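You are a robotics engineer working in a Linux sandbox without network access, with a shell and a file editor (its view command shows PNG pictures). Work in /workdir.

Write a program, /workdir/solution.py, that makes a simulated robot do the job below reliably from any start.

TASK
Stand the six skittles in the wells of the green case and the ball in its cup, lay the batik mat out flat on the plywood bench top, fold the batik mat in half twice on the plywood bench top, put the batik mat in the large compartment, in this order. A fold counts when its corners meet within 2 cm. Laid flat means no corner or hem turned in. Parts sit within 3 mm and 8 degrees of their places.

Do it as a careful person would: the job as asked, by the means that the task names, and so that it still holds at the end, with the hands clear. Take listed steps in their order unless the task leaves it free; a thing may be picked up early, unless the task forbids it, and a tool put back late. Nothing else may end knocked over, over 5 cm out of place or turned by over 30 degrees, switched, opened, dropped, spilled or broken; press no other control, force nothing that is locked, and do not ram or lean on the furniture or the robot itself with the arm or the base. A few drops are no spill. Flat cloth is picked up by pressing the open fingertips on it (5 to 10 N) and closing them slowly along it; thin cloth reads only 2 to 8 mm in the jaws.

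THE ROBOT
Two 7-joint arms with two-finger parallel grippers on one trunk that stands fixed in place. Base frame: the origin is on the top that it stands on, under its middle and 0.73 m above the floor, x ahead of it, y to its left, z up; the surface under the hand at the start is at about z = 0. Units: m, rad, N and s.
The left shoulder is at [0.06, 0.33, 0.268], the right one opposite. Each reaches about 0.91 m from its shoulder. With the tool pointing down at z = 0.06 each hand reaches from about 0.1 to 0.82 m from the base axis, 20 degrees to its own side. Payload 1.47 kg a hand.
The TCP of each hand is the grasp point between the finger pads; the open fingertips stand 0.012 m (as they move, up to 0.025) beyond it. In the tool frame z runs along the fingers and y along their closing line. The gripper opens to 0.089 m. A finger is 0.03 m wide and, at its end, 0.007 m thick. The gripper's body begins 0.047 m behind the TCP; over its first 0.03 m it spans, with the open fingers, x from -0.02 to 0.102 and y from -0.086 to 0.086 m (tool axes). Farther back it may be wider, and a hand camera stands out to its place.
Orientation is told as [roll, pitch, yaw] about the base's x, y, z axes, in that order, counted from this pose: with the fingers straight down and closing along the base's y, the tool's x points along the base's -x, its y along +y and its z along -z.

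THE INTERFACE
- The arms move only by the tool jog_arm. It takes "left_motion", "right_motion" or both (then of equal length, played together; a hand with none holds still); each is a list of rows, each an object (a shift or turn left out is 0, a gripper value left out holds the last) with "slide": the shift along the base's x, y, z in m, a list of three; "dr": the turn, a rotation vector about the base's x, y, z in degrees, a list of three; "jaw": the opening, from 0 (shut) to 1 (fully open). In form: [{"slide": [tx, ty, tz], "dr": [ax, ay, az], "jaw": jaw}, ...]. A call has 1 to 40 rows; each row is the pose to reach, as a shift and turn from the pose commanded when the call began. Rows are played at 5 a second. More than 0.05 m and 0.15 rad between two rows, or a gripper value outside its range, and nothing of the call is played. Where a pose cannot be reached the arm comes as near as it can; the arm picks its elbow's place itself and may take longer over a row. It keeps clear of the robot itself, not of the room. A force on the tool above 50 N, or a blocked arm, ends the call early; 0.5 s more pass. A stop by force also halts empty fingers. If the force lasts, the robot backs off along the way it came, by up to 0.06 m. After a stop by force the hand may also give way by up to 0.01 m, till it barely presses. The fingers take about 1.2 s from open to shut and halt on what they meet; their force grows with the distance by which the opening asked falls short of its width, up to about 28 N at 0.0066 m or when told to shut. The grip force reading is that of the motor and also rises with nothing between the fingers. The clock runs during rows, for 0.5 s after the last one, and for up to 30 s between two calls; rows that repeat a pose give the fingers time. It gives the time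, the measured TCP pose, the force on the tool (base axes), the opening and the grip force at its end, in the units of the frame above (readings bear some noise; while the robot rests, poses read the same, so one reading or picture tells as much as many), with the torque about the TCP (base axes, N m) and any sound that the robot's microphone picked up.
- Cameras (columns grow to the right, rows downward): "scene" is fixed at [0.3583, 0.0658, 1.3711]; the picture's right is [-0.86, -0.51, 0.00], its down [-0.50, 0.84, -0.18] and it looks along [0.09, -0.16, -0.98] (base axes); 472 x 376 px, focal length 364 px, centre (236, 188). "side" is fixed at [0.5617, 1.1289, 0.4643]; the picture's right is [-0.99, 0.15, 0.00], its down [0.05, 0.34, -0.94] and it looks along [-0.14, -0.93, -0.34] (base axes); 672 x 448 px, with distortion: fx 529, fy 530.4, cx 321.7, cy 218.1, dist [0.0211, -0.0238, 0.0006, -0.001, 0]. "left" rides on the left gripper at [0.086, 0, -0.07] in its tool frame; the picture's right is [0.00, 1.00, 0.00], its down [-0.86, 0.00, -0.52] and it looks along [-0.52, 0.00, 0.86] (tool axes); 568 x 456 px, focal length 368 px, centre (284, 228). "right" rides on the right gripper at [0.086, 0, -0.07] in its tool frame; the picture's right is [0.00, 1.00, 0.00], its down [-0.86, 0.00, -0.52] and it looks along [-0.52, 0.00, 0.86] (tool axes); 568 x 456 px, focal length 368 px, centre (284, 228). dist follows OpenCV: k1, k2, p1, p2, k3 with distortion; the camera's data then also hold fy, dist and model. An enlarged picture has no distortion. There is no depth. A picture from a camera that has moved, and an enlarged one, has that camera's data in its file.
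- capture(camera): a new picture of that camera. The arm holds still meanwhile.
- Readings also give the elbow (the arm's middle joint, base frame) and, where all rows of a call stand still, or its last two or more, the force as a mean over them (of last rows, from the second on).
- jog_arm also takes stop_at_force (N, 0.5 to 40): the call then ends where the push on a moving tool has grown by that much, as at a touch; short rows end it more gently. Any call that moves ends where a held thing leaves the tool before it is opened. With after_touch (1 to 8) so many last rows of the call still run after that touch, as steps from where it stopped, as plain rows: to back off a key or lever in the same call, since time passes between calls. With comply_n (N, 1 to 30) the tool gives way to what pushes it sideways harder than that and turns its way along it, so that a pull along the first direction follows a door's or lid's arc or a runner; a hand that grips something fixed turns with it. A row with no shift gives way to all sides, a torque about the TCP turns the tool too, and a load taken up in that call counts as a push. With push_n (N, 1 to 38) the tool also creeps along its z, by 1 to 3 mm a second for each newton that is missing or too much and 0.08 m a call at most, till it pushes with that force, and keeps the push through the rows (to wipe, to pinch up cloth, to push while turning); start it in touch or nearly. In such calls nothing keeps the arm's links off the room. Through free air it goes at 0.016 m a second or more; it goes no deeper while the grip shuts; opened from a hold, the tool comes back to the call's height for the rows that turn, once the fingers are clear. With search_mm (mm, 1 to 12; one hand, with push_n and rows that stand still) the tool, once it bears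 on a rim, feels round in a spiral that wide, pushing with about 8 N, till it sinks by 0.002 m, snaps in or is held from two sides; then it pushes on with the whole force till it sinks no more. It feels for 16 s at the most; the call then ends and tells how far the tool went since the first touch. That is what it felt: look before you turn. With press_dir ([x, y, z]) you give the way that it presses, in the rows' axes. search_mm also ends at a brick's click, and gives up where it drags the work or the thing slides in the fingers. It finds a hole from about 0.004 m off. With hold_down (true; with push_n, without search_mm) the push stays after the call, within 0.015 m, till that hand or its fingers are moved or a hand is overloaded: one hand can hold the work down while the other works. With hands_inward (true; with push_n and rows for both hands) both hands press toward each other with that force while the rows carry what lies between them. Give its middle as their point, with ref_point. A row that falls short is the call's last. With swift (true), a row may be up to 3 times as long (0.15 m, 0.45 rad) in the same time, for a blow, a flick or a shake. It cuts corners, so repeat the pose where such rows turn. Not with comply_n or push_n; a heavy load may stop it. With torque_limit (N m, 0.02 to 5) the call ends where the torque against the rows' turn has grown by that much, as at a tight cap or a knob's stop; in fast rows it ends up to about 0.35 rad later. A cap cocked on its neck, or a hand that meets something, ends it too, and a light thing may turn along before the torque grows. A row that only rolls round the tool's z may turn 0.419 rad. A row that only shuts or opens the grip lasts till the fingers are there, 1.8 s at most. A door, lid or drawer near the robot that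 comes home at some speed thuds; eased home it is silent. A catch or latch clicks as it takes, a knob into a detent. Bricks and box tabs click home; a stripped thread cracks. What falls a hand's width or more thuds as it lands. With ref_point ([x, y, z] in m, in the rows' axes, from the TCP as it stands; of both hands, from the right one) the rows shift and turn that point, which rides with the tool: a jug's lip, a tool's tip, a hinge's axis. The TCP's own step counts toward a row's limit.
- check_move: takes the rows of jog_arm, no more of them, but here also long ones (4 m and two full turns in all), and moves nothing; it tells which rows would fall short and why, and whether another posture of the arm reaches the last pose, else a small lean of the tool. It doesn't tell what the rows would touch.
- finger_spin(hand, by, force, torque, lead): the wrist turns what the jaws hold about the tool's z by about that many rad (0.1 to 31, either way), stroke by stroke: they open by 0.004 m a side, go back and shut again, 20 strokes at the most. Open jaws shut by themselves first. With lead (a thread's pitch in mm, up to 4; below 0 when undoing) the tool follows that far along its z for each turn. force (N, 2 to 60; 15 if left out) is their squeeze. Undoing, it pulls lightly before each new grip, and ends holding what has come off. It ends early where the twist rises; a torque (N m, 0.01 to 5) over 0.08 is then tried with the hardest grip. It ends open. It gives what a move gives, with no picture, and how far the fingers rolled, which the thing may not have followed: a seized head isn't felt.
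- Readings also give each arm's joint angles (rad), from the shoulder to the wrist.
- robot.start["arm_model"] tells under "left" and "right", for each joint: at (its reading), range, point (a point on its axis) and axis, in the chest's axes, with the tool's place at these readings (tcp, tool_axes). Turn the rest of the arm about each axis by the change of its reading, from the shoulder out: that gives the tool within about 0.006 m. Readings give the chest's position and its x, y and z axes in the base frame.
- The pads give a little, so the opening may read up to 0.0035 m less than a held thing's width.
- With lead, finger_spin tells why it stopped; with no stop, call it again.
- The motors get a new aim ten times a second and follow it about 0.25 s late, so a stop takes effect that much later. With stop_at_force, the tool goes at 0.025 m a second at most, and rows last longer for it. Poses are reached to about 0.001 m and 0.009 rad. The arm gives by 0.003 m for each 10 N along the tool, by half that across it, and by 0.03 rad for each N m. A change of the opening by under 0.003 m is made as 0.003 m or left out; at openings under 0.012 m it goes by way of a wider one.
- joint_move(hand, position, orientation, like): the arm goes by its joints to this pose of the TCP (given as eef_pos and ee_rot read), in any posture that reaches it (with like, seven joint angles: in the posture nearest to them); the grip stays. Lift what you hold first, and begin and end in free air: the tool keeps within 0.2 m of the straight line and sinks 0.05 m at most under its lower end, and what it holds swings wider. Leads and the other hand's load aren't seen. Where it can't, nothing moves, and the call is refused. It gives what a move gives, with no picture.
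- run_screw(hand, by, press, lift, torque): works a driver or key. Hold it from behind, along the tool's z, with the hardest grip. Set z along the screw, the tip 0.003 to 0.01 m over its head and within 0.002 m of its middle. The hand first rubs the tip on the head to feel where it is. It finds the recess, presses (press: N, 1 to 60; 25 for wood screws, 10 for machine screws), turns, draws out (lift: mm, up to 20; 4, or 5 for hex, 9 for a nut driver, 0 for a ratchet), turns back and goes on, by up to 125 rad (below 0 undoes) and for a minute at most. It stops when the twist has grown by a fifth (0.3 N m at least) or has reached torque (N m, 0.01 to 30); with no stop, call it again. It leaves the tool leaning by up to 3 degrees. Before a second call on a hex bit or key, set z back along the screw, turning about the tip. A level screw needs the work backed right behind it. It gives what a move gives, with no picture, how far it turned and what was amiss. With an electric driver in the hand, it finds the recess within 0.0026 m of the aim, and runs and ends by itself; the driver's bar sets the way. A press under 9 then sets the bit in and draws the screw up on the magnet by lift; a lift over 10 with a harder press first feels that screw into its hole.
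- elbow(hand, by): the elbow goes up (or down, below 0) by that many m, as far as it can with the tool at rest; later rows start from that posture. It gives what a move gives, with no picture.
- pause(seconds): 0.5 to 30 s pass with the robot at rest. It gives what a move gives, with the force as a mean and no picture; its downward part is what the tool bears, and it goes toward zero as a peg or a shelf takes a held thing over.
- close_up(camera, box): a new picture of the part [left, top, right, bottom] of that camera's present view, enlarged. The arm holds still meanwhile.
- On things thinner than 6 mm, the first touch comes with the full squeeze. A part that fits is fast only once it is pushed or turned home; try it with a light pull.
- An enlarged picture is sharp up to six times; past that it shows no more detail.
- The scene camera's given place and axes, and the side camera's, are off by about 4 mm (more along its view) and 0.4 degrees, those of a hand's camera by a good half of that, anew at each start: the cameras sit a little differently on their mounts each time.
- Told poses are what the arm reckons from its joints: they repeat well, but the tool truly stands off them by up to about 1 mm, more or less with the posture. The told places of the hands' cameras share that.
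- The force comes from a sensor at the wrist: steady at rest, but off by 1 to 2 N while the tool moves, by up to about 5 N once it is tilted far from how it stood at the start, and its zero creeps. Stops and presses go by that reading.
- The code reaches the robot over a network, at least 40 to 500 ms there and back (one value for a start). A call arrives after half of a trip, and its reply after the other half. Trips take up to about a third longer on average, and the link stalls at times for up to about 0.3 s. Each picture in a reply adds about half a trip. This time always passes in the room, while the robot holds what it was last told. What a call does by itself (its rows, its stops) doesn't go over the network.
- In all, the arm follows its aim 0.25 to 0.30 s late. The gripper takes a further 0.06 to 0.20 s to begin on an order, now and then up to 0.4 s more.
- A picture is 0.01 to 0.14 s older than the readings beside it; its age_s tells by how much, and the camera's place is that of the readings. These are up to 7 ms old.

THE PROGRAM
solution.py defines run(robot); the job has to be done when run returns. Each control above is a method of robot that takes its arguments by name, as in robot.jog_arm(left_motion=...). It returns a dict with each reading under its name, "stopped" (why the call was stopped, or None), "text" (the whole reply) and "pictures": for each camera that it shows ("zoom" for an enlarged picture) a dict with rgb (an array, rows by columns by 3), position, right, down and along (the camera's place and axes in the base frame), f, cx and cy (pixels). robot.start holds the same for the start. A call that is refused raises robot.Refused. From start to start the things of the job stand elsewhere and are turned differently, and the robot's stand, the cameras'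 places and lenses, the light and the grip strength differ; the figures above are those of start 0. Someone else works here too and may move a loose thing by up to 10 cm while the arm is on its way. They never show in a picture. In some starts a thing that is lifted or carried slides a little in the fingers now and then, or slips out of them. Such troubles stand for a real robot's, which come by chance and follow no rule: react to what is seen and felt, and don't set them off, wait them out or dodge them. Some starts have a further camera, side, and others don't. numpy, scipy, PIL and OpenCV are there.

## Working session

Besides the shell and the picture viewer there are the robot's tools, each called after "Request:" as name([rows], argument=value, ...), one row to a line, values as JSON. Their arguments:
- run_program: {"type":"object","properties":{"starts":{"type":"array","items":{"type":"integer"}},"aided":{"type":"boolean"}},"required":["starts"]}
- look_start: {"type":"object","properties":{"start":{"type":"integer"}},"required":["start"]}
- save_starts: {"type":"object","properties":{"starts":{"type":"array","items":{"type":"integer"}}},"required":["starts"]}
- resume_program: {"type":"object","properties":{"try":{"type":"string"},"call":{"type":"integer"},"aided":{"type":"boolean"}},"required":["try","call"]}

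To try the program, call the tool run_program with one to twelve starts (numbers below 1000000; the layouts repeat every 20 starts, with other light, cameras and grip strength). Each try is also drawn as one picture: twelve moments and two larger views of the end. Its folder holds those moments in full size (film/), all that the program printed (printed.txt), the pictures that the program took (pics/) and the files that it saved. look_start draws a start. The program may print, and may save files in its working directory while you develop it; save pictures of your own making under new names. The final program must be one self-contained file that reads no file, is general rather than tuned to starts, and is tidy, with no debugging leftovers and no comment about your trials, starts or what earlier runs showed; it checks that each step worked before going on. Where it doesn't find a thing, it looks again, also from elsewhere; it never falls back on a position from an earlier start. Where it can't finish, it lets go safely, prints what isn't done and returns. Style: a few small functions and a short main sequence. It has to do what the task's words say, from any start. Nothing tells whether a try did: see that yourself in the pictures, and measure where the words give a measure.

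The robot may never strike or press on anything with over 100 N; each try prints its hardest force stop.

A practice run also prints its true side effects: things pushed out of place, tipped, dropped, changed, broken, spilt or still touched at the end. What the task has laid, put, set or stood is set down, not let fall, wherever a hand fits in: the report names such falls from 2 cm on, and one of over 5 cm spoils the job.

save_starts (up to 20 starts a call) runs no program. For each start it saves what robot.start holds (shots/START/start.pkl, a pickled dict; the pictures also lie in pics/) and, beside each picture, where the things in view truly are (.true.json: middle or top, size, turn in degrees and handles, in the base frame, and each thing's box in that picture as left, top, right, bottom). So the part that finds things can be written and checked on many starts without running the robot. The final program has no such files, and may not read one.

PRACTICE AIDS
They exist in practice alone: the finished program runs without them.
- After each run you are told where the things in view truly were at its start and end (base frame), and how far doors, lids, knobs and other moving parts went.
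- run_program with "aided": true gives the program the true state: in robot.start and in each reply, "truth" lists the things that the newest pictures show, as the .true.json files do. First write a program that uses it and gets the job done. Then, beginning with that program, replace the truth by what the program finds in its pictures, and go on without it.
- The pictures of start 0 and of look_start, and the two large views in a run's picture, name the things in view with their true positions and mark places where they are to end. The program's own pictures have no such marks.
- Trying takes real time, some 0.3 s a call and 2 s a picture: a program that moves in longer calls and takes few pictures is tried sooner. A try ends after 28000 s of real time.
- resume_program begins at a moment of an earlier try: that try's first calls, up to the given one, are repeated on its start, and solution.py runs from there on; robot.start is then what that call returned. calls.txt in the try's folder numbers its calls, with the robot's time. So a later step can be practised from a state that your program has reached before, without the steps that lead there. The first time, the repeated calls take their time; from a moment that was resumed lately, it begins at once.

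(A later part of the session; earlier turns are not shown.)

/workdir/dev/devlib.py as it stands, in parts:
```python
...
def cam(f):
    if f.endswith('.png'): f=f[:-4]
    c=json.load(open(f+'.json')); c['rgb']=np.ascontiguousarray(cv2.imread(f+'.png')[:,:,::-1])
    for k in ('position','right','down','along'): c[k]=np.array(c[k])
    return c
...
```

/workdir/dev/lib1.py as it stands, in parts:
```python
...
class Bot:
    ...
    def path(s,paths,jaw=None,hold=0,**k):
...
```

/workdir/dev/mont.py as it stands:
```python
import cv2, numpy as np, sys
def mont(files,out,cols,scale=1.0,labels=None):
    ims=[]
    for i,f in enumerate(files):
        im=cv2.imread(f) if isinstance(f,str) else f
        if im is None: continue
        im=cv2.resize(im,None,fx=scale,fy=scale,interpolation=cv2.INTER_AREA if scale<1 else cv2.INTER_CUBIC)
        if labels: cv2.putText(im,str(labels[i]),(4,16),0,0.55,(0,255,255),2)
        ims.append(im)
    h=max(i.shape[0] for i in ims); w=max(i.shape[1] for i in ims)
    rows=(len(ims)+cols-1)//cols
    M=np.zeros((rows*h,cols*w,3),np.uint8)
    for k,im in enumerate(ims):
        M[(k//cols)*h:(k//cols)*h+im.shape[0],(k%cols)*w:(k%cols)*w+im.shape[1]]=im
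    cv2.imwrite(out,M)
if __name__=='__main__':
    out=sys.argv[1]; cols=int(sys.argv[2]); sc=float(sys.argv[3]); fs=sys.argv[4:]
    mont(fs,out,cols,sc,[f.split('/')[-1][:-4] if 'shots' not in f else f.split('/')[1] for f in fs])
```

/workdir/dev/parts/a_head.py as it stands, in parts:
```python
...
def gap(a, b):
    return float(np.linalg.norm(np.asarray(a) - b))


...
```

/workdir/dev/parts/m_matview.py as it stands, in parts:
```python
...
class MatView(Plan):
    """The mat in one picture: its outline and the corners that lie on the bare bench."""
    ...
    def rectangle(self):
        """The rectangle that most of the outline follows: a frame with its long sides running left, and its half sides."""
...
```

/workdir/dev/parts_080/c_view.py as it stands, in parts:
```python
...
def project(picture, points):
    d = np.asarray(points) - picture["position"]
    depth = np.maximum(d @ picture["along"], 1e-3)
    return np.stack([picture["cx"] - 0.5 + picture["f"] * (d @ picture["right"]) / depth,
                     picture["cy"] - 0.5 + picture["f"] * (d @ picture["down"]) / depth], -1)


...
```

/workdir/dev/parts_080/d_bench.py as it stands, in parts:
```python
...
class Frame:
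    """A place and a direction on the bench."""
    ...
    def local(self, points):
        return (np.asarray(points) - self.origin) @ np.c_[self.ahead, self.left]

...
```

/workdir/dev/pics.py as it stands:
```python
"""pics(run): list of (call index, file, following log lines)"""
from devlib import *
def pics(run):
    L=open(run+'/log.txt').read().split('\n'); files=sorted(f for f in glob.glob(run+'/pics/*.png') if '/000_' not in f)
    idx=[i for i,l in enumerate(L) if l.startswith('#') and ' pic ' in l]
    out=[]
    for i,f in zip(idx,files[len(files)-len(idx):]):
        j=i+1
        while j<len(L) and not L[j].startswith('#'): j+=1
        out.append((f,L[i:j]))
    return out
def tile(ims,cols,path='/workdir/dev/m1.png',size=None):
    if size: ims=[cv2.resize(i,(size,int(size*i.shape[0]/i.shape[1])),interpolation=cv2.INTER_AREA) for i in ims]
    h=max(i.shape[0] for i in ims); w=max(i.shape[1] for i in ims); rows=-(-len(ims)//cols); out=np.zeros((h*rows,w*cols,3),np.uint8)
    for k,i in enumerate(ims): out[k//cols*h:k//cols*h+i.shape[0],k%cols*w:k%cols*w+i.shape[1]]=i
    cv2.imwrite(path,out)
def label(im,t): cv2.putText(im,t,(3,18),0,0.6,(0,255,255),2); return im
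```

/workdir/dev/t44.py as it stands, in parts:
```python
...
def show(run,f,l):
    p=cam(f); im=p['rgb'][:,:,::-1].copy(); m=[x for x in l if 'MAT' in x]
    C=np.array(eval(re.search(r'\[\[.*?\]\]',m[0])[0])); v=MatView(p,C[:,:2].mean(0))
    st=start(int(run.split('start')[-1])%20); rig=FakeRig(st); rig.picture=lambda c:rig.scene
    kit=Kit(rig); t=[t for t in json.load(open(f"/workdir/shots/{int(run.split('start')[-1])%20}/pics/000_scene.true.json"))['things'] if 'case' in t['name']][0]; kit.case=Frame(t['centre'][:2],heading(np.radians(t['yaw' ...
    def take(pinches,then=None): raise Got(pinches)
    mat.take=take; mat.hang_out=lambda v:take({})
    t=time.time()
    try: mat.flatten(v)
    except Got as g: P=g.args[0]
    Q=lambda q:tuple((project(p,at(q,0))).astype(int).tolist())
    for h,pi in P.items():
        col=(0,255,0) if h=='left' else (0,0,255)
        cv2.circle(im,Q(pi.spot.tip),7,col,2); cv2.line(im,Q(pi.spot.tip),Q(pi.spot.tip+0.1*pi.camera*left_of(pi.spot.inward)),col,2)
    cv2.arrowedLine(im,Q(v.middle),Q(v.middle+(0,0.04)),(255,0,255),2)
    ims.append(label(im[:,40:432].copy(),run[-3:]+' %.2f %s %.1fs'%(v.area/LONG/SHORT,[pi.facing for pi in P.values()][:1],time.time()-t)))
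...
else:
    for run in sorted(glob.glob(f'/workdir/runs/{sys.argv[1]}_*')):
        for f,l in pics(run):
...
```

View /workdir/dev/m1.png

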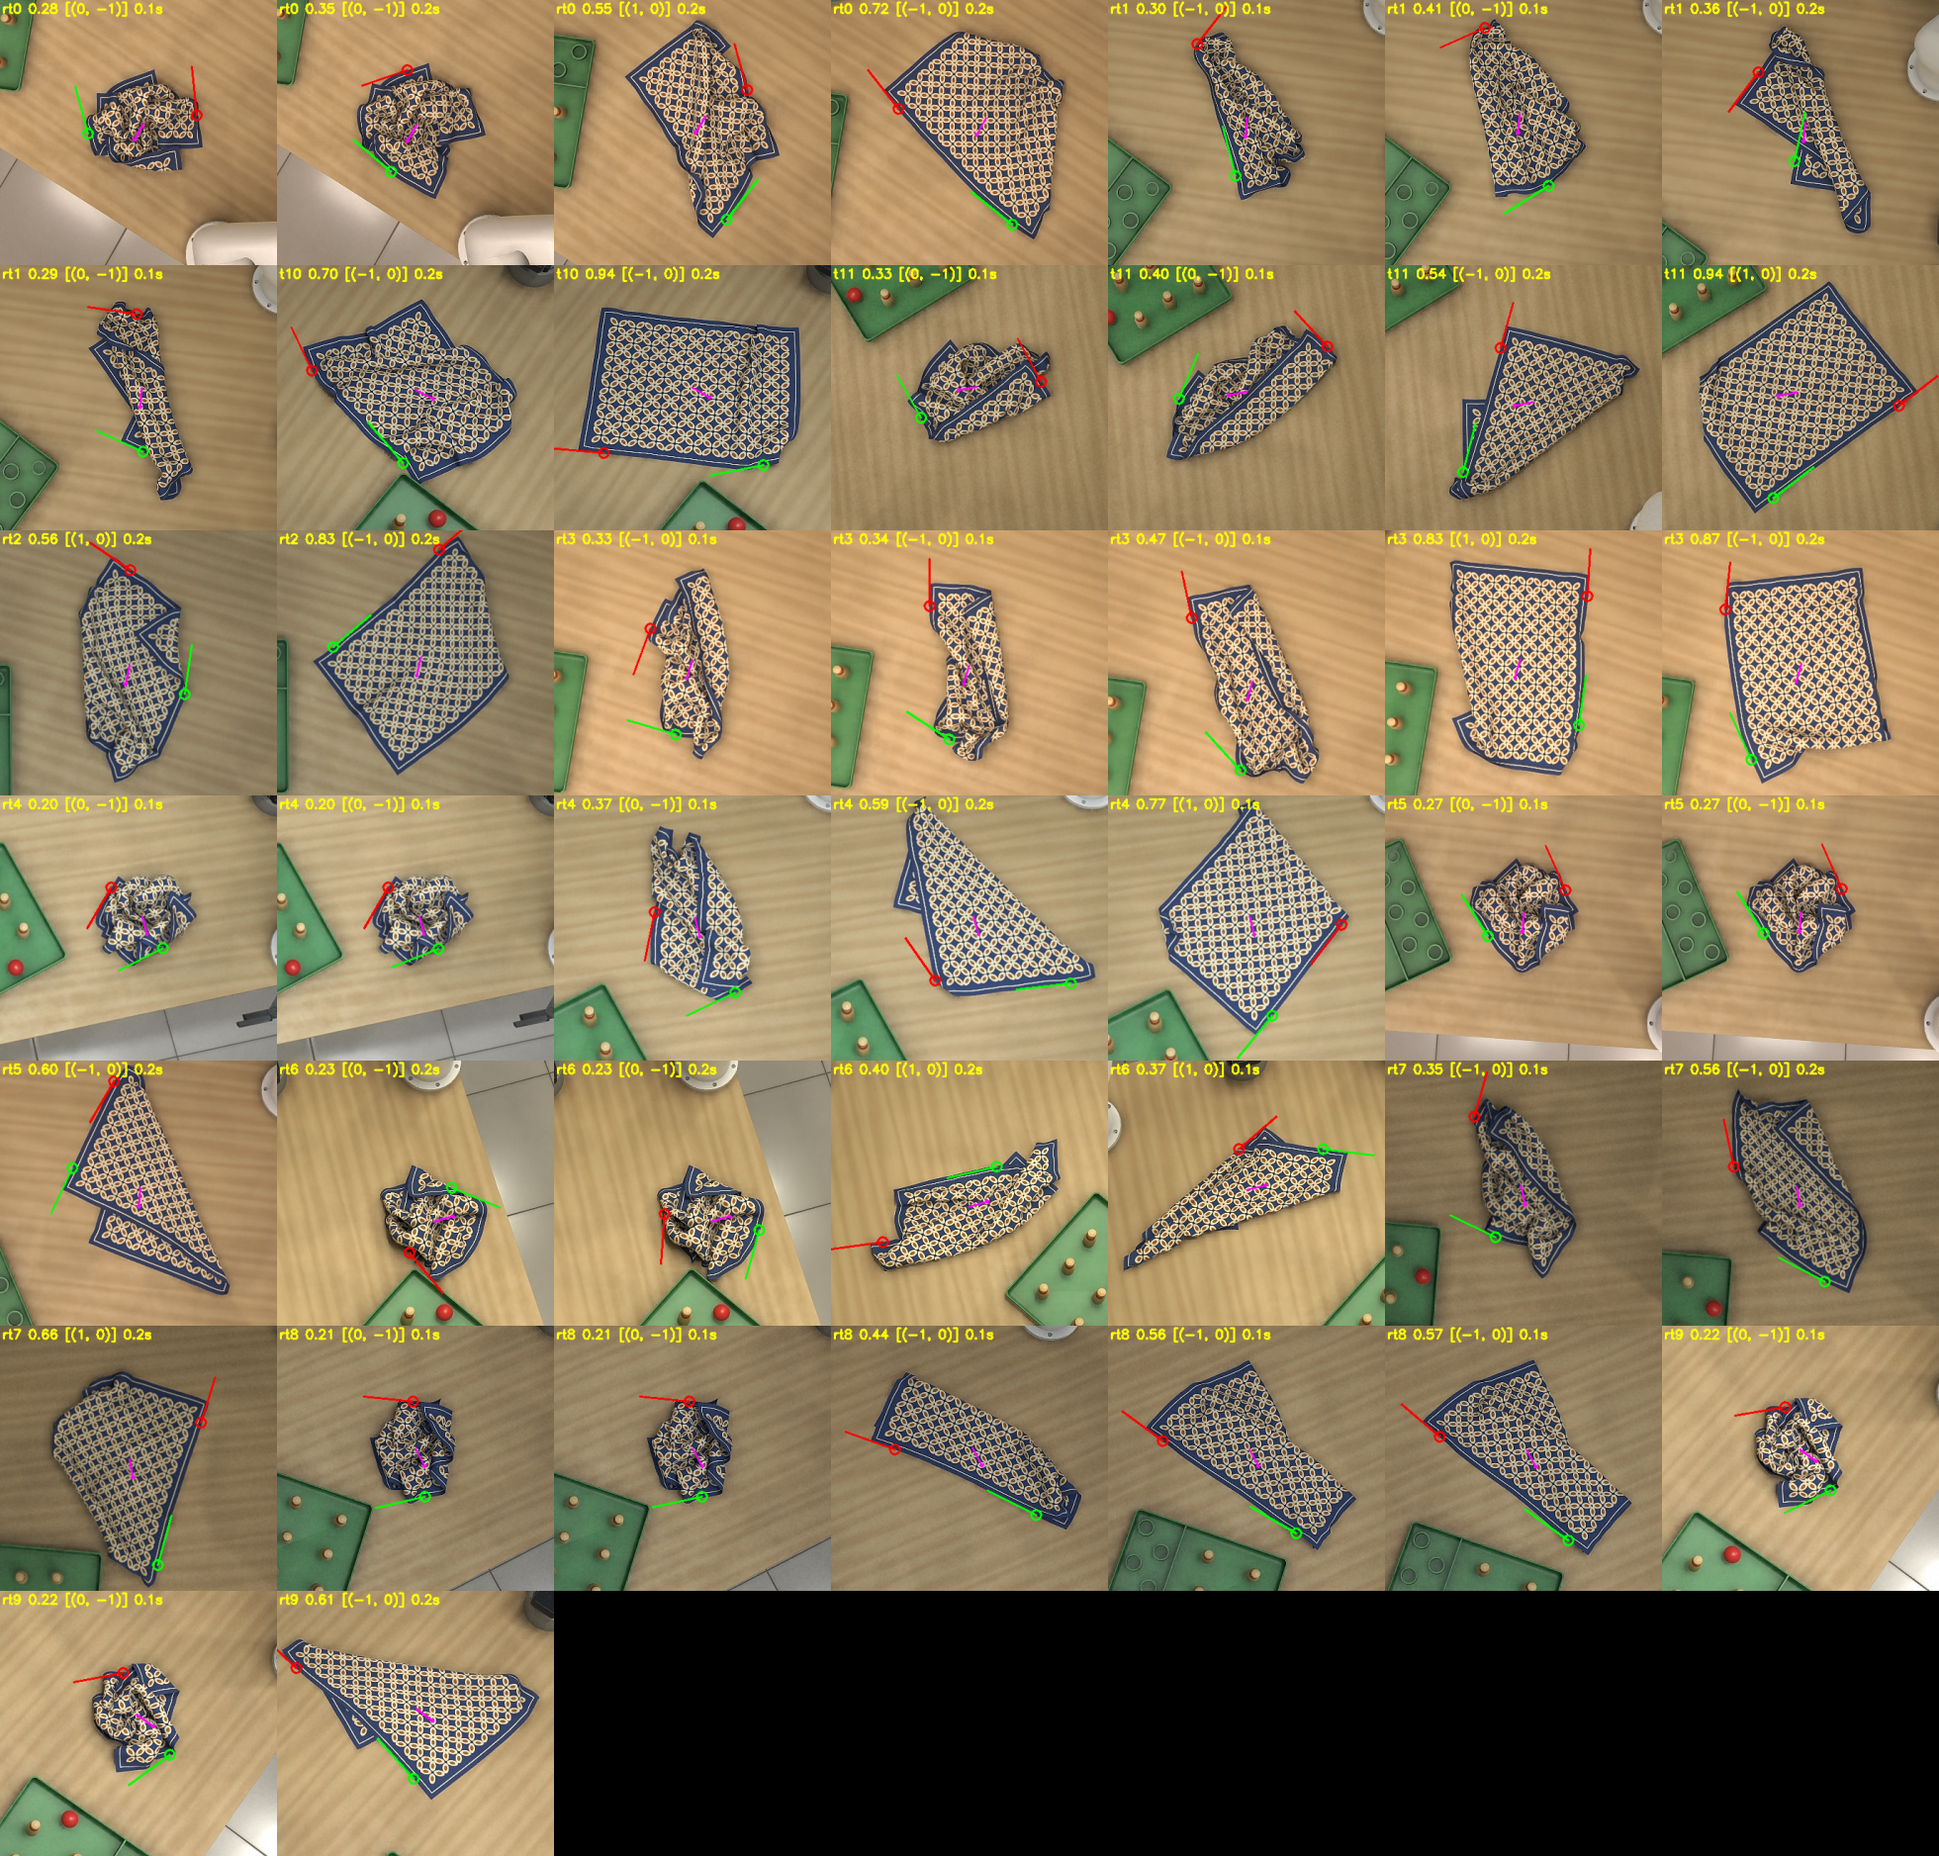

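Request:
run_program(starts=[128,129,130,131,132,133,134,135,136,137,138,139], aided=true)

```text
start 128: the program ran to its end; ended at 872 s after 462 calls; force stops 0; side effects: none; picture: runs/081_start128/film.png
truly, at the start (base frame, m): green game case middle [0.733, 0.167, 0.012], turned 45.0 degrees; red ball middle [0.772, 0.277, 0.02], turned 45.0 degrees; wooden skittle middle [0.665, 0.108, 0.041], turned 45.0 degrees; wooden skittle middle [0.71, 0.159, 0.041], turned 45.0 degrees; wooden skittle middle [0.762, 0.203, 0.041], turned 45.0 degrees; wooden skittle middle [0.606, 0.175, 0.041], turned 45.0 degrees; wooden skittle middle [0.658, 0.219, 0.041], turned 45.0 degrees; wooden skittle middle [0.702, 0.271, 0.041], turned 45.0 degrees; batik mat middle [0.406, 0.116, 0.022], its own corners [[0.473, 0.056, 0.001], [0.313, 0.05, 0.022], [0.36, 0.042, 0.047], [0.457, 0.191, 0.001]], 21% lying open; plywood bench top top [0.546, -0.058, 0.0], turned -180.0 degrees; large compartment top [0.699, 0.202, 0.004], turned 45.0 degrees
truly, at the end (base frame, m): green game case middle [0.733, 0.167, 0.012], turned 45.0 degrees; red ball middle [0.892, 0.159, 0.024], turned 40.0 degrees; wooden skittle middle [0.744, 0.008, 0.041], turned 45.0 degrees; wooden skittle middle [0.739, 0.062, 0.041], turned 44.0 degrees; wooden skittle middle [0.789, 0.111, 0.041], turned 45.0 degrees; wooden skittle middle [0.839, 0.161, 0.041], turned 45.0 degrees; wooden skittle middle [0.844, 0.106, 0.041], turned 45.0 degrees; wooden skittle middle [0.793, 0.057, 0.041], turned 45.0 degrees; batik mat middle [0.687, 0.194, 0.009], its own corners [[0.572, 0.154, 0.007], [0.569, 0.179, 0.013], [0.566, 0.172, 0.016], [0.569, 0.169, 0.005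]], 27% lying open; plywood bench top top [0.546, -0.058, 0.0], turned -180.0 degrees; large compartment top [0.699, 0.202, 0.004], turned 45.0 degrees
p0.29 S! p0.34 S! L1:0.27>0.29 S! L-1:0.31>0.32 S F!11/10 L1:0.32>0.34 S! L1:0.26>0.28 S! L-1:0.31>0.32 S F26/24 [r0:8,2=41/23] G29/26 [a0:21,1=29/27] [a0:17,-2=27/25] [a0:11,3=26/25] P26/25 | Done: the skittles, the ball and the folded mat are in the case.

start 129: the program ran to its end; ended at 970 s after 555 calls; force stops 0; side effects: none; picture: runs/081_start129/film.png
truly, at the start (base frame, m): green game case middle [0.707, 0.209, 0.012], turned -177.0 degrees; red ball middle [0.605, 0.153, 0.02], turned -177.0 degrees; wooden skittle middle [0.797, 0.209, 0.041], turned -177.0 degrees; wooden skittle middle [0.729, 0.2, 0.041], turned -177.0 degrees; wooden skittle middle [0.661, 0.201, 0.041], turned -177.0 degrees; wooden skittle middle [0.797, 0.119, 0.041], turned -177.0 degrees; wooden skittle middle [0.729, 0.12, 0.041], turned -177.0 degrees; wooden skittle middle [0.661, 0.111, 0.041], turned -177.0 degrees; batik mat middle [0.361, 0.127, 0.021], its own corners [[0.419, 0.076, 0.002], [0.281, 0.091, 0.003], [0.323, 0.127, 0.052], [0.474, 0.169, 0.001]], 22% lying open; plywood bench top top [0.546, -0.058, 0.0], turned -180.0 degrees; large compartment top [0.709, 0.16, 0.004], turned -177.0 degrees
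truly, at the end (base frame, m): green game case middle [0.706, 0.21, 0.012], turned -177.0 degrees; red ball middle [0.593, 0.322, 0.024], turned -168.0 degrees; wooden skittle middle [0.805, 0.336, 0.041], turned -176.0 degrees; wooden skittle middle [0.772, 0.292, 0.041], turned -177.0 degrees; wooden skittle middle [0.702, 0.289, 0.041], turned -177.0 degrees; wooden skittle middle [0.632, 0.286, 0.041], turned -178.0 degrees; wooden skittle middle [0.664, 0.329, 0.041], turned -177.0 degrees; wooden skittle middle [0.735, 0.333, 0.041], turned -177.0 degrees; batik mat middle [0.408, -0.067, 0.002], its own corners [[0.624, -0.203, 0.007], [0.465, 0.162, 0.001], [0.194, 0.071, 0.006], [0.362, -0.272, 0.001]], 98% lying open; plywood bench top top [0.546, -0.058, 0.0], turned -180.0 degrees; large compartment top [0.709, 0.161, 0.004], turned -177.0 degrees
p0.38 S! L-1:0.36>0.40 S! L1:0.32>0.31 S F42/41 [r5:24,2=45/38] G!48/46 p0.18 S! p0.19 S! H S! L1:0.32>0.32 S! L-1:0.31>0.32 S! L1:0.32>0.32 S! L-1:0.32>0.32 S! L1:0.32>0.32 S! | Not done: dev time limit.

start 130: the program ran to its end; ended at 311 s after 194 calls; force stops 1, the hardest at 64 N; side effects: none; picture: runs/081_start130/film.png
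truly, at the start (base frame, m): green game case middle [0.667, 0.127, 0.012], turned 172.0 degrees; red ball middle [0.556, 0.092, 0.02], turned 172.0 degrees; wooden skittle middle [0.755, 0.11, 0.041], turned 172.0 degrees; wooden skittle middle [0.687, 0.114, 0.041], turned 172.0 degrees; wooden skittle middle [0.621, 0.129, 0.041], turned 172.0 degrees; wooden skittle middle [0.738, 0.022, 0.041], turned 172.0 degrees; wooden skittle middle [0.672, 0.036, 0.041], turned 172.0 degrees; wooden skittle middle [0.604, 0.04, 0.041], turned 172.0 degrees; batik mat middle [0.438, 0.165, 0.021], its own corners [[0.494, 0.091, 0.001], [0.332, 0.145, 0.001], [0.384, 0.111, 0.019], [0.538, 0.197, 0.001]], 22% lying open; plywood bench top top [0.546, -0.058, 0.0], turned -180.0 degrees; large compartment top [0.66, 0.079, 0.004], turned 172.0 degrees
truly, at the end (base frame, m): green game case middle [0.667, 0.127, 0.012], turned 172.0 degrees; red ball middle [0.577, 0.259, 0.024], turned -178.0 degrees; wooden skittle middle [0.787, 0.233, 0.041], turned 172.0 degrees; wooden skittle middle [0.747, 0.197, 0.041], turned -176.0 degrees; wooden skittle middle [0.678, 0.206, 0.041], turned 172.0 degrees; wooden skittle middle [0.609, 0.216, 0.041], turned 172.0 degrees; wooden skittle middle [0.648, 0.253, 0.041], turned 170.0 degrees; wooden skittle middle [0.718, 0.242, 0.041], turned 172.0 degrees; batik mat middle [0.434, -0.094, 0.018], its own corners [[0.496, -0.099, 0.029], [0.451, -0.197, 0.008], [0.419, -0.156, 0.042], [0.508, 0.029, 0.001]], 28% lying open; plywood bench top top [0.546, -0.058, 0.0], turned -180.0 degrees; large compartment top [0.66, 0.079, 0.004], turned 172.0 degrees
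p0.17 S! | Looking again, since a move ended early (it fell short). Not done: the left hand was held up on its way.

start 131: the program ran to its end; ended at 997 s after 560 calls; force stops 0; side effects: none; picture: runs/081_start131/film.png
truly, at the start (base frame, m): green game case middle [0.716, 0.14, 0.012], turned 112.0 degrees; red ball middle [0.63, 0.219, 0.02], turned 112.0 degrees; wooden skittle middle [0.745, 0.055, 0.041], turned 112.0 degrees; wooden skittle middle [0.715, 0.116, 0.041], turned 112.0 degrees; wooden skittle middle [0.694, 0.181, 0.041], turned 112.0 degrees; wooden skittle middle [0.659, 0.026, 0.041], turned 112.0 degrees; wooden skittle middle [0.639, 0.091, 0.041], turned 112.0 degrees; wooden skittle middle [0.609, 0.152, 0.041], turned 112.0 degrees; batik mat middle [0.421, 0.144, 0.022], its own corners [[0.475, 0.079, 0.001], [0.336, 0.08, 0.002], [0.38, 0.086, 0.047], [0.533, 0.174, 0.022]], 20% lying open; plywood bench top top [0.546, -0.058, 0.0], turned -180.0 degrees; large compartment top [0.671, 0.122, 0.004], turned 112.0 degrees
truly, at the end (base frame, m): green game case middle [0.716, 0.14, 0.012], turned 112.0 degrees; red ball middle [0.786, 0.283, 0.024], turned 105.0 degrees; wooden skittle middle [0.868, 0.088, 0.041], turned 113.0 degrees; wooden skittle middle [0.816, 0.106, 0.041], turned 112.0 degrees; wooden skittle middle [0.79, 0.17, 0.041], turned 112.0 degrees; wooden skittle middle [0.764, 0.235, 0.041], turned 112.0 degrees; wooden skittle middle [0.816, 0.218, 0.041], turned 112.0 degrees; wooden skittle middle [0.841, 0.153, 0.041], turned 112.0 degrees; batik mat middle [0.471, -0.172, 0.005], its own corners [[0.572, -0.234, 0.011], [0.57, -0.235, 0.004], [0.569, -0.246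, 0.008], [0.577, -0.231, 0.005]], 26% lying open; plywood bench top top [0.546, -0.058, 0.0], turned -180.0 degrees; large compartment top [0.671, 0.122, 0.004], turned 112.0 degrees
p0.22 S! p0.37 S! L1:0.34>0.36 S! L-1:0.32>0.33 S F!27/25 L1:0.32>0.33 S! L1:0.26>0.27 S! L-1:0.30>0.37 S! L1:0.32>0.32 S! L-1:0.30>0.31 S! L1:0.30>0.31 S! L1:0.25>0.26 S! L-1:0.32>0.32 S F18/13 [r0:10,6=20/18] G17/17 | Not done: dev time limit.

start 132: the program ran to its end; ended at 980 s after 559 calls; force stops 0; side effects: game mat is still touched; picture: runs/081_start132/film.png
truly, at the start (base frame, m): green game case middle [0.732, 0.229, 0.012], turned -179.0 degrees; red ball middle [0.628, 0.177, 0.02], turned -179.0 degrees; wooden skittle middle [0.822, 0.226, 0.041], turned -179.0 degrees; wooden skittle middle [0.754, 0.22, 0.041], turned -179.0 degrees; wooden skittle middle [0.686, 0.223, 0.041], turned -179.0 degrees; wooden skittle middle [0.819, 0.136, 0.041], turned -179.0 degrees; wooden skittle middle [0.751, 0.14, 0.041], turned -179.0 degrees; wooden skittle middle [0.683, 0.133, 0.041], turned -179.0 degrees; batik mat middle [0.312, 0.123, 0.021], its own corners [[0.368, 0.044, 0.001], [0.203, 0.102, 0.001], [0.266, 0.074, 0.023], [0.36, 0.186, 0.001]], 25% lying open; plywood bench top top [0.546, -0.058, 0.0], turned -180.0 degrees; large compartment top [0.733, 0.181, 0.004], turned -179.0 degrees
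truly, at the end (base frame, m): green game case middle [0.732, 0.229, 0.012], turned -179.0 degrees; red ball middle [0.622, 0.345, 0.024], turned -171.0 degrees; wooden skittle middle [0.834, 0.353, 0.041], turned -179.0 degrees; wooden skittle middle [0.8, 0.312, 0.041], turned -179.0 degrees; wooden skittle middle [0.731, 0.308, 0.041], turned -179.0 degrees; wooden skittle middle [0.66, 0.306, 0.041], turned -180.0 degrees; wooden skittle middle [0.695, 0.35, 0.041], turned -179.0 degrees; wooden skittle middle [0.764, 0.352, 0.041], turned -179.0 degrees; batik mat middle [0.438, -0.067, 0.137], its own corners [[0.339, 0.116, 0.285], [0.519, -0.255, 0.272], [0.562, -0.232, 0.001], [0.363, 0.104, 0.002]], 17% lying open; plywood bench top top [0.546, -0.058, 0.0], turned -180.0 degrees; large compartment top [0.733, 0.181, 0.004], turned -179.0 degrees
p0.26 S! p0.18 S! H S! L1:0.32>0.32 S! L-1:0.31>0.32 S! L1:0.31>0.32 S! L-1:0.31>0.31 S F!35/35 H S! L1:0.32>0.33 S! L-1:0.31>0.31 S! L1:0.30>0.31 S! L-1:0.32>0.32 KeyError('dev time limit')

start 133: the program ran to its end; ended at 714 s after 419 calls; force stops 0; side effects: none; picture: runs/081_start133/film.png
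truly, at the start (base frame, m): green game case middle [0.62, 0.161, 0.012], turned 134.0 degrees; red ball middle [0.511, 0.201, 0.02], turned 134.0 degrees; wooden skittle middle [0.68, 0.093, 0.041], turned 134.0 degrees; wooden skittle middle [0.628, 0.138, 0.041], turned 134.0 degrees; wooden skittle middle [0.584, 0.19, 0.041], turned 134.0 degrees; wooden skittle middle [0.612, 0.034, 0.041], turned 134.0 degrees; wooden skittle middle [0.568, 0.086, 0.041], turned 134.0 degrees; wooden skittle middle [0.516, 0.131, 0.041], turned 134.0 degrees; batik mat middle [0.291, 0.184, 0.025], its own corners [[0.359, 0.123, 0.001], [0.198, 0.16, 0.002], [0.248, 0.12, 0.007], [0.355, 0.248, 0.001]], 21% lying open; plywood bench top top [0.496, -0.058, 0.0], turned -180.0 degrees; large compartment top [0.585, 0.127, 0.004], turned 134.0 degrees
truly, at the end (base frame, m): green game case middle [0.62, 0.161, 0.012], turned 134.0 degrees; red ball middle [0.629, 0.32, 0.024], turned 130.0 degrees; wooden skittle middle [0.78, 0.172, 0.041], turned 135.0 degrees; wooden skittle middle [0.727, 0.167, 0.041], turned 134.0 degrees; wooden skittle middle [0.678, 0.218, 0.041], turned 134.0 degrees; wooden skittle middle [0.628, 0.267, 0.041], turned 135.0 degrees; wooden skittle middle [0.683, 0.272, 0.041], turned 134.0 degrees; wooden skittle middle [0.733, 0.222, 0.041], turned 134.0 degrees; batik mat middle [0.585, 0.133, 0.009], its own corners [[0.459, 0.166, 0.013], [0.478, 0.168, 0.005], [0.468, 0.155, 0.005], [0.463, 0.161, 0.016]], 26% lying open; plywood bench top top [0.496, -0.058, 0.0], turned -180.0 degrees; large compartment top [0.585, 0.127, 0.004], turned 134.0 degrees
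p0.27 S! p0.43 S! L1:0.31>0.36 S! L-1:0.30>0.31 S F21/20 [r0:7,5=34/23] G20/19 [a0:20,7=26/24] [a0:19,1=23/20] [a0:9,-0=24/17] P!24/17 [a0:17,-0=22/18] [a0:8,-0=21/19] P21/19 | Done: the skittles, the ball and the folded mat are in the case.

start 134: the program ran to its end; ended at 961 s after 537 calls; force stops 0; side effects: game mat is still touched; picture: runs/081_start134/film.png
truly, at the start (base frame, m): green game case middle [0.658, 0.127, 0.012], turned 77.0 degrees; red ball middle [0.633, 0.241, 0.02], turned 77.0 degrees; wooden skittle middle [0.632, 0.041, 0.041], turned 77.0 degrees; wooden skittle middle [0.643, 0.108, 0.041], turned 77.0 degrees; wooden skittle middle [0.664, 0.173, 0.041], turned 77.0 degrees; wooden skittle middle [0.546, 0.066, 0.041], turned 77.0 degrees; wooden skittle middle [0.567, 0.131, 0.041], turned 77.0 degrees; wooden skittle middle [0.577, 0.198, 0.041], turned 77.0 degrees; batik mat middle [0.33, 0.1, 0.02], its own corners [[0.382, 0.012, 0.001], [0.222, 0.072, 0.007], [0.205, 0.085, 0.027], [0.413, 0.148, 0.001]], 29% lying open; plywood bench top top [0.546, -0.058, 0.0], turned -180.0 degrees; large compartment top [0.611, 0.138, 0.004], turned 77.0 degrees
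truly, at the end (base frame, m): green game case middle [0.658, 0.127, 0.012], turned 77.0 degrees; red ball middle [0.797, 0.204, 0.024], turned 81.0 degrees; wooden skittle middle [0.752, -0.003, 0.041], turned 77.0 degrees; wooden skittle middle [0.72, 0.041, 0.041], turned 77.0 degrees; wooden skittle middle [0.735, 0.109, 0.041], turned 77.0 degrees; wooden skittle middle [0.752, 0.176, 0.041], turned 77.0 degrees; wooden skittle middle [0.785, 0.133, 0.041], turned 77.0 degrees; wooden skittle middle [0.768, 0.065, 0.041], turned 77.0 degrees; batik mat middle [0.366, -0.115, 0.19], its own corners [[0.286, 0.1, 0.283], [0.418, -0.212, 0.101], [0.496, -0.316, 0.231], [0.32, -0.023, 0.052]], 15% lying open; plywood bench top top [0.546, -0.058, 0.0], turned -180.0 degrees; large compartment top [0.611, 0.138, 0.004], turned 77.0 degrees
p0.35 S! S! S! H S! L1:0.32>0.33 S F24/24 [r9:-105,5=148/148] G!150/150 S! p0.22 S! H S! L1:0.29>0.40 KeyError('dev time limit')

start 135: the program ran to its end; ended at 977 s after 538 calls; force stops 0; side effects: game mat is still touched; picture: runs/081_start135/film.png
truly, at the start (base frame, m): green game case middle [0.739, 0.152, 0.012], turned 3.0 degrees; red ball middle [0.842, 0.207, 0.02], turned 3.0 degrees; wooden skittle middle [0.649, 0.153, 0.041], turned 3.0 degrees; wooden skittle middle [0.717, 0.161, 0.041], turned 3.0 degrees; wooden skittle middle [0.785, 0.159, 0.041], turned 3.0 degrees; wooden skittle middle [0.65, 0.243, 0.041], turned 3.0 degrees; wooden skittle middle [0.718, 0.241, 0.041], turned 3.0 degrees; wooden skittle middle [0.786, 0.249, 0.041], turned 3.0 degrees; batik mat middle [0.35, 0.105, 0.021], its own corners [[0.367, 0.006, 0.001], [0.238, 0.117, 0.002],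 [0.309, 0.102, 0.033], [0.445, 0.123, 0.001]], 23% lying open; plywood bench top top [0.546, -0.058, 0.0], turned -180.0 degrees; large compartment top [0.737, 0.201, 0.004], turned 3.0 degrees
truly, at the end (base frame, m): green game case middle [0.739, 0.152, 0.012], turned 3.0 degrees; red ball middle [0.851, 0.039, 0.024], turned 11.0 degrees; wooden skittle middle [0.639, 0.027, 0.041], turned 3.0 degrees; wooden skittle middle [0.673, 0.069, 0.041], turned 2.0 degrees; wooden skittle middle [0.743, 0.072, 0.041], turned 2.0 degrees; wooden skittle middle [0.812, 0.076, 0.041], turned 2.0 degrees; wooden skittle middle [0.78, 0.032, 0.041], turned 2.0 degrees; wooden skittle middle [0.708, 0.029, 0.041], turned 3.0 degrees; batik mat middle [0.411, -0.08, 0.154], its own corners [[0.329, 0.11, 0.009], [0.485, -0.261, 0.021], [0.493, -0.271, 0.275], [0.307, 0.085, 0.281]], 6% lying open; plywood bench top top [0.546, -0.058, 0.0], turned -180.0 degrees; large compartment top [0.737, 0.201, 0.004], turned 3.0 degrees
p0.27 S! S! p0.29 S! H S! L1:0.29>0.31 S! L-1:0.32>0.33 S F!37/36 L1:0.30>0.30 S! L1:0.25>0.26 S! H S! s1:0.19>0.20 S! s-1:0.20>0.20 S! L-1:0.32>0.32 KeyError('dev time limit')

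start 136: the program ran to its end; ended at 882 s after 460 calls; force stops 0; side effects: none; picture: runs/081_start136/film.png
truly, at the start (base frame, m): green game case middle [0.733, 0.18, 0.012], turned 58.0 degrees; red ball middle [0.746, 0.295, 0.02], turned 58.0 degrees; wooden skittle middle [0.682, 0.106, 0.041], turned 58.0 degrees; wooden skittle middle [0.713, 0.166, 0.041], turned 58.0 degrees; wooden skittle middle [0.753, 0.222, 0.041], turned 58.0 degrees; wooden skittle middle [0.608, 0.157, 0.041], turned 58.0 degrees; wooden skittle middle [0.648, 0.213, 0.041], turned 58.0 degrees; wooden skittle middle [0.679, 0.273, 0.041], turned 58.0 degrees; batik mat middle [0.419, 0.215, 0.023], its own corners [[0.465, 0.133, 0.001], [0.317, 0.208, 0.001], [0.363, 0.159, 0.018], [0.489, 0.274, 0.001]], 21% lying open; plywood bench top top [0.546, -0.058, 0.0], turned -180.0 degrees; large compartment top [0.692, 0.205, 0.004], turned 58.0 degrees
truly, at the end (base frame, m): green game case middle [0.733, 0.18, 0.012], turned 58.0 degrees; red ball middle [0.89, 0.209, 0.024], turned -59.0 degrees; wooden skittle middle [0.782, 0.027, 0.041], turned 58.0 degrees; wooden skittle middle [0.764, 0.078, 0.041], turned 58.0 degrees; wooden skittle middle [0.801, 0.138, 0.041], turned 58.0 degrees; wooden skittle middle [0.837, 0.198, 0.041], turned 59.0 degrees; wooden skittle middle [0.855, 0.146, 0.041], turned 59.0 degrees; wooden skittle middle [0.818, 0.087, 0.041], turned 58.0 degrees; batik mat middle [0.682, 0.205, 0.008], its own corners [[0.568, 0.16, 0.009], [0.573, 0.161, 0.005], [0.58, 0.143, 0.005], [0.587, 0.16, 0.006]], 26% lying open; plywood bench top top [0.546, -0.058, 0.0], turned -180.0 degrees; large compartment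 top [0.692, 0.205, 0.004], turned 58.0 degrees
p0.18 S! p0.24 S! s1:0.18>0.23 S! L1:0.26>0.27 S! L-1:0.29>0.32 S! L1:0.32>0.32 S! L-1:0.29>0.30 S F23/18 [r8:42,3=73/72] G22/22 [a0:22,-16=33/33] [a0:14,-2=24/24] [a0:9,-2=21/21] P21/21 | Done: the skittles, the ball and the folded mat are in the case.

start 137: the program ran to its end; ended at 491 s after 293 calls; force stops 0; side effects: none; picture: runs/081_start137/film.png
truly, at the start (base frame, m): green game case middle [0.738, 0.163, 0.012], turned 5.0 degrees; red ball middle [0.839, 0.221, 0.02], turned 5.0 degrees; wooden skittle middle [0.648, 0.16, 0.041], turned 5.0 degrees; wooden skittle middle [0.715, 0.171, 0.041], turned 5.0 degrees; wooden skittle middle [0.783, 0.171, 0.041], turned 5.0 degrees; wooden skittle middle [0.646, 0.251, 0.041], turned 5.0 degrees; wooden skittle middle [0.714, 0.251, 0.041], turned 5.0 degrees; wooden skittle middle [0.781, 0.262, 0.041], turned 5.0 degrees; batik mat middle [0.315, 0.153, 0.022], its own corners [[0.403, 0.094, 0.001], [0.245, 0.078, 0.02], [0.287, 0.129, 0.07], [0.408, 0.211, 0.014]], 26% lying open; plywood bench top top [0.546, -0.058, 0.0], turned -180.0 degrees; large compartment top [0.734, 0.211, 0.004], turned 5.0 degrees
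truly, at the end (base frame, m): green game case middle [0.738, 0.163, 0.012], turned 5.0 degrees; red ball middle [0.854, 0.054, 0.024], turned 11.0 degrees; wooden skittle middle [0.643, 0.033, 0.041], turned 4.0 degrees; wooden skittle middle [0.676, 0.078, 0.041], turned 5.0 degrees; wooden skittle middle [0.745, 0.084, 0.041], turned 5.0 degrees; wooden skittle middle [0.814, 0.089, 0.041], turned 4.0 degrees; wooden skittle middle [0.783, 0.044, 0.041], turned 4.0 degrees; wooden skittle middle [0.713, 0.038, 0.041], turned 5.0 degrees; batik mat middle [0.728, 0.208, 0.008], its own corners [[0.628, 0.134, 0.009], [0.63, 0.133, 0.007], [0.63, 0.137, 0.005], [0.636, 0.132, 0.013]], 26% lying open; plywood bench top top [0.546, -0.058, 0.0], turned -180.0 degrees; large compartment top [0.734, 0.211, 0.004], turned 5.0 degrees
p0.45 S! L-1:0.26>0.32 S F9/9 [r0:6,6=15/11] G9/8 [a0:19,6=19/19] [a0:8,1=11/8] P11/8 | Done: the skittles, the ball and the folded mat are in the case.

start 138: the program ran to its end; ended at 955 s after 546 calls; force stops 0; side effects: game mat is still touched; picture: runs/081_start138/film.png
truly, at the start (base frame, m): green game case middle [0.695, 0.176, 0.012], turned 118.0 degrees; red ball middle [0.602, 0.245, 0.02], turned 118.0 degrees; wooden skittle middle [0.733, 0.094, 0.041], turned 118.0 degrees; wooden skittle middle [0.696, 0.152, 0.041], turned 118.0 degrees; wooden skittle middle [0.669, 0.214, 0.041], turned 118.0 degrees; wooden skittle middle [0.651, 0.056, 0.041], turned 118.0 degrees; wooden skittle middle [0.624, 0.119, 0.041], turned 118.0 degrees; wooden skittle middle [0.587, 0.176, 0.041], turned 118.0 degrees; batik mat middle [0.365, 0.183, 0.025], its own corners [[0.421, 0.109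, 0.001], [0.265, 0.171, 0.001], [0.332, 0.139, 0.013], [0.448, 0.226, 0.008]], 18% lying open; plywood bench top top [0.546, -0.058, 0.0], turned -180.0 degrees; large compartment top [0.652, 0.153, 0.004], turned 118.0 degrees
truly, at the end (base frame, m): green game case middle [0.695, 0.176, 0.012], turned 118.0 degrees; red ball middle [0.749, 0.326, 0.024], turned -71.0 degrees; wooden skittle middle [0.851, 0.141, 0.041], turned 120.0 degrees; wooden skittle middle [0.797, 0.152, 0.041], turned 119.0 degrees; wooden skittle middle [0.766, 0.214, 0.041], turned 118.0 degrees; wooden skittle middle [0.733, 0.275, 0.041], turned 118.0 degrees; wooden skittle middle [0.786, 0.265, 0.041], turned 125.0 degrees; wooden skittle middle [0.819, 0.203, 0.041], turned 119.0 degrees; batik mat middle [0.423, -0.096, 0.133], its own corners [[0.372, 0.095, 0.002], [0.551, -0.234, 0.001], [0.426, -0.255, 0.219], [0.32, 0.067, 0.274]], 16% lying open; plywood bench top top [0.546, -0.058, 0.0], turned -180.0 degrees; large compartment top [0.652, 0.153, 0.004], turned 118.0 degrees
p0.23 S! p0.34 S! p0.36 S! L1:0.30>0.36 S! L-1:0.25>0.24 S! L1:0.28>0.31 S! L1:0.25>0.26 S! L-1:0.29>0.29 S! L1:0.32>0.32 S! L1:0.26>0.27 S! L-1:0.24>0.24 S! L1:0.29>0.32 S! L-1:0.33>0.32 S F!24/23 L1:0.26>0.26 KeyError('dev time limit')

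start 139: the program ran to its end; ended at 589 s after 365 calls; force stops 0; side effects: none; picture: runs/081_start139/film.png
truly, at the start (base frame, m): green game case middle [0.66, 0.146, 0.012], turned 166.0 degrees; red ball middle [0.546, 0.122, 0.02], turned 166.0 degrees; wooden skittle middle [0.746, 0.12, 0.041], turned 166.0 degrees; wooden skittle middle [0.679, 0.131, 0.041], turned 166.0 degrees; wooden skittle middle [0.614, 0.152, 0.041], turned 166.0 degrees; wooden skittle middle [0.72, 0.034, 0.041], turned 166.0 degrees; wooden skittle middle [0.655, 0.055, 0.041], turned 166.0 degrees; wooden skittle middle [0.588, 0.066, 0.041], turned 166.0 degrees; batik mat middle [0.325, 0.166, 0.021], its own corners [[0.402, 0.102, 0.001], [0.235, 0.114, 0.012], [0.305, 0.124, 0.04], [0.387, 0.237, 0.007]], 24% lying open; plywood bench top top [0.546, -0.058, 0.0], turned -180.0 degrees; large compartment top [0.649, 0.099, 0.004], turned 166.0 degrees
truly, at the end (base frame, m): green game case middle [0.66, 0.146, 0.012], turned 166.0 degrees; red ball middle [0.584, 0.286, 0.024], turned 174.0 degrees; wooden skittle middle [0.79, 0.24, 0.041], turned 166.0 degrees; wooden skittle middle [0.748, 0.207, 0.041], turned 167.0 degrees; wooden skittle middle [0.679, 0.223, 0.041], turned 166.0 degrees; wooden skittle middle [0.611, 0.24, 0.041], turned 166.0 degrees; wooden skittle middle [0.655, 0.273, 0.041], turned 167.0 degrees; wooden skittle middle [0.723, 0.255, 0.041], turned 166.0 degrees; batik mat middle [0.648, 0.091, 0.008], its own corners [[0.559, 0.172, 0.007], [0.555, 0.174, 0.012], [0.564, 0.175, 0.014], [0.556, 0.169, 0.005]], 26% lying open; plywood bench top top [0.546, -0.058, 0.0], turned -180.0 degrees; large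 compartment top [0.649, 0.099, 0.004], turned 166.0 degrees
p0.25 S! p0.34 S! L1:0.26>0.30 S! L-1:0.32>0.32 S F10/6 [r0:6,-2=21/10] G12/11 [a0:17,-10=27/25] [a0:9,-0=13/10] P13/10 | Done: the skittles, the ball and the folded mat are in the case.
```

```bash
cd /workdir; cp -r dev/parts dev/parts_081; cat > dev/t47.py <<'E'
import sys,re; sys.path.insert(0,'/workdir/dev')
from pics import *
import devlib; devlib.__dict__['log']=lambda *a:None
ims=[]
def crop(f,l,tag):
    p=cam(f); m=[x for x in l if 'MAT' in x]; C=np.array(eval(re.search(r'\[\[.*?\]\]',m[0])[0])); v=MatView(p,C[:,:2].mean(0) if tag[0]=='S' else None or MatView(p,C[:,:2].mean(0)).middle)
    fr,h=v.rectangle(); fr=Frame(fr.origin,fr.ahead*np.sign(fr.ahead[0])); w=0.165 if tag[0]=='S' else 0.095
    a,b=np.meshgrid(np.arange(w,-w,-0.001),np.arange(0.225,-0.225,-0.001),indexing='ij')
    uv=project(p,np.c_[fr.origin+a.reshape(-1,1)*fr.ahead+b.reshape(-1,1)*fr.left,np.zeros(a.size)]).reshape(*a.shape,2).astype(np.float32)
    im=cv2.remap(p['rgb'][:,:,::-1].copy(),uv[...,0],uv[...,1],cv2.INTER_CUBIC)
    for k,c in enumerate(C):
        x,y=fr.local(c[:2]); q=(int((0.225-y)*1000),int((w-x)*1000)); cv2.circle(im,q,3,[(0,0,255),(0,255,0),(255,255,0),(255,0,255)][k],-1); cv2.putText(im,'%d'%(c[2]*1000),(q[0]+int(np.sign(y)*(25+20*(k%2)*(tag[0]!='S')))-8,q[1]+(18 if k<2 or tag[0]=='S' and x>0 else -8)),0,0.45,[(0,0,255),(0,255,0),(255,255,0),(255,0,255)][k],2)
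    return im,C
for run in sorted(glob.glob(f'/workdir/runs/{sys.argv[1]}_*')):
    prev=None
    for f,l in pics(run):
        s=[x for x in l if x.startswith('   step')]
        if not s: continue
        if s[0].startswith('   step1') and prev[1][-3:] and any(x.startswith('   step0') for x in prev[1]):
            a,_=crop(*prev,'S'); b,C=crop(f,l,'F'); g=sorted(gap(x,y) for x in C for y in C)[4::2][:2]
            ims.append(label(np.vstack([a,b]),'            %s %d %d'%(run[-3:],g[0]*1000,g[1]*1000)))
        prev=(f,l)
tile(ims,4)
E
python3 dev/t47.py 081
```

```text
(no output)
```

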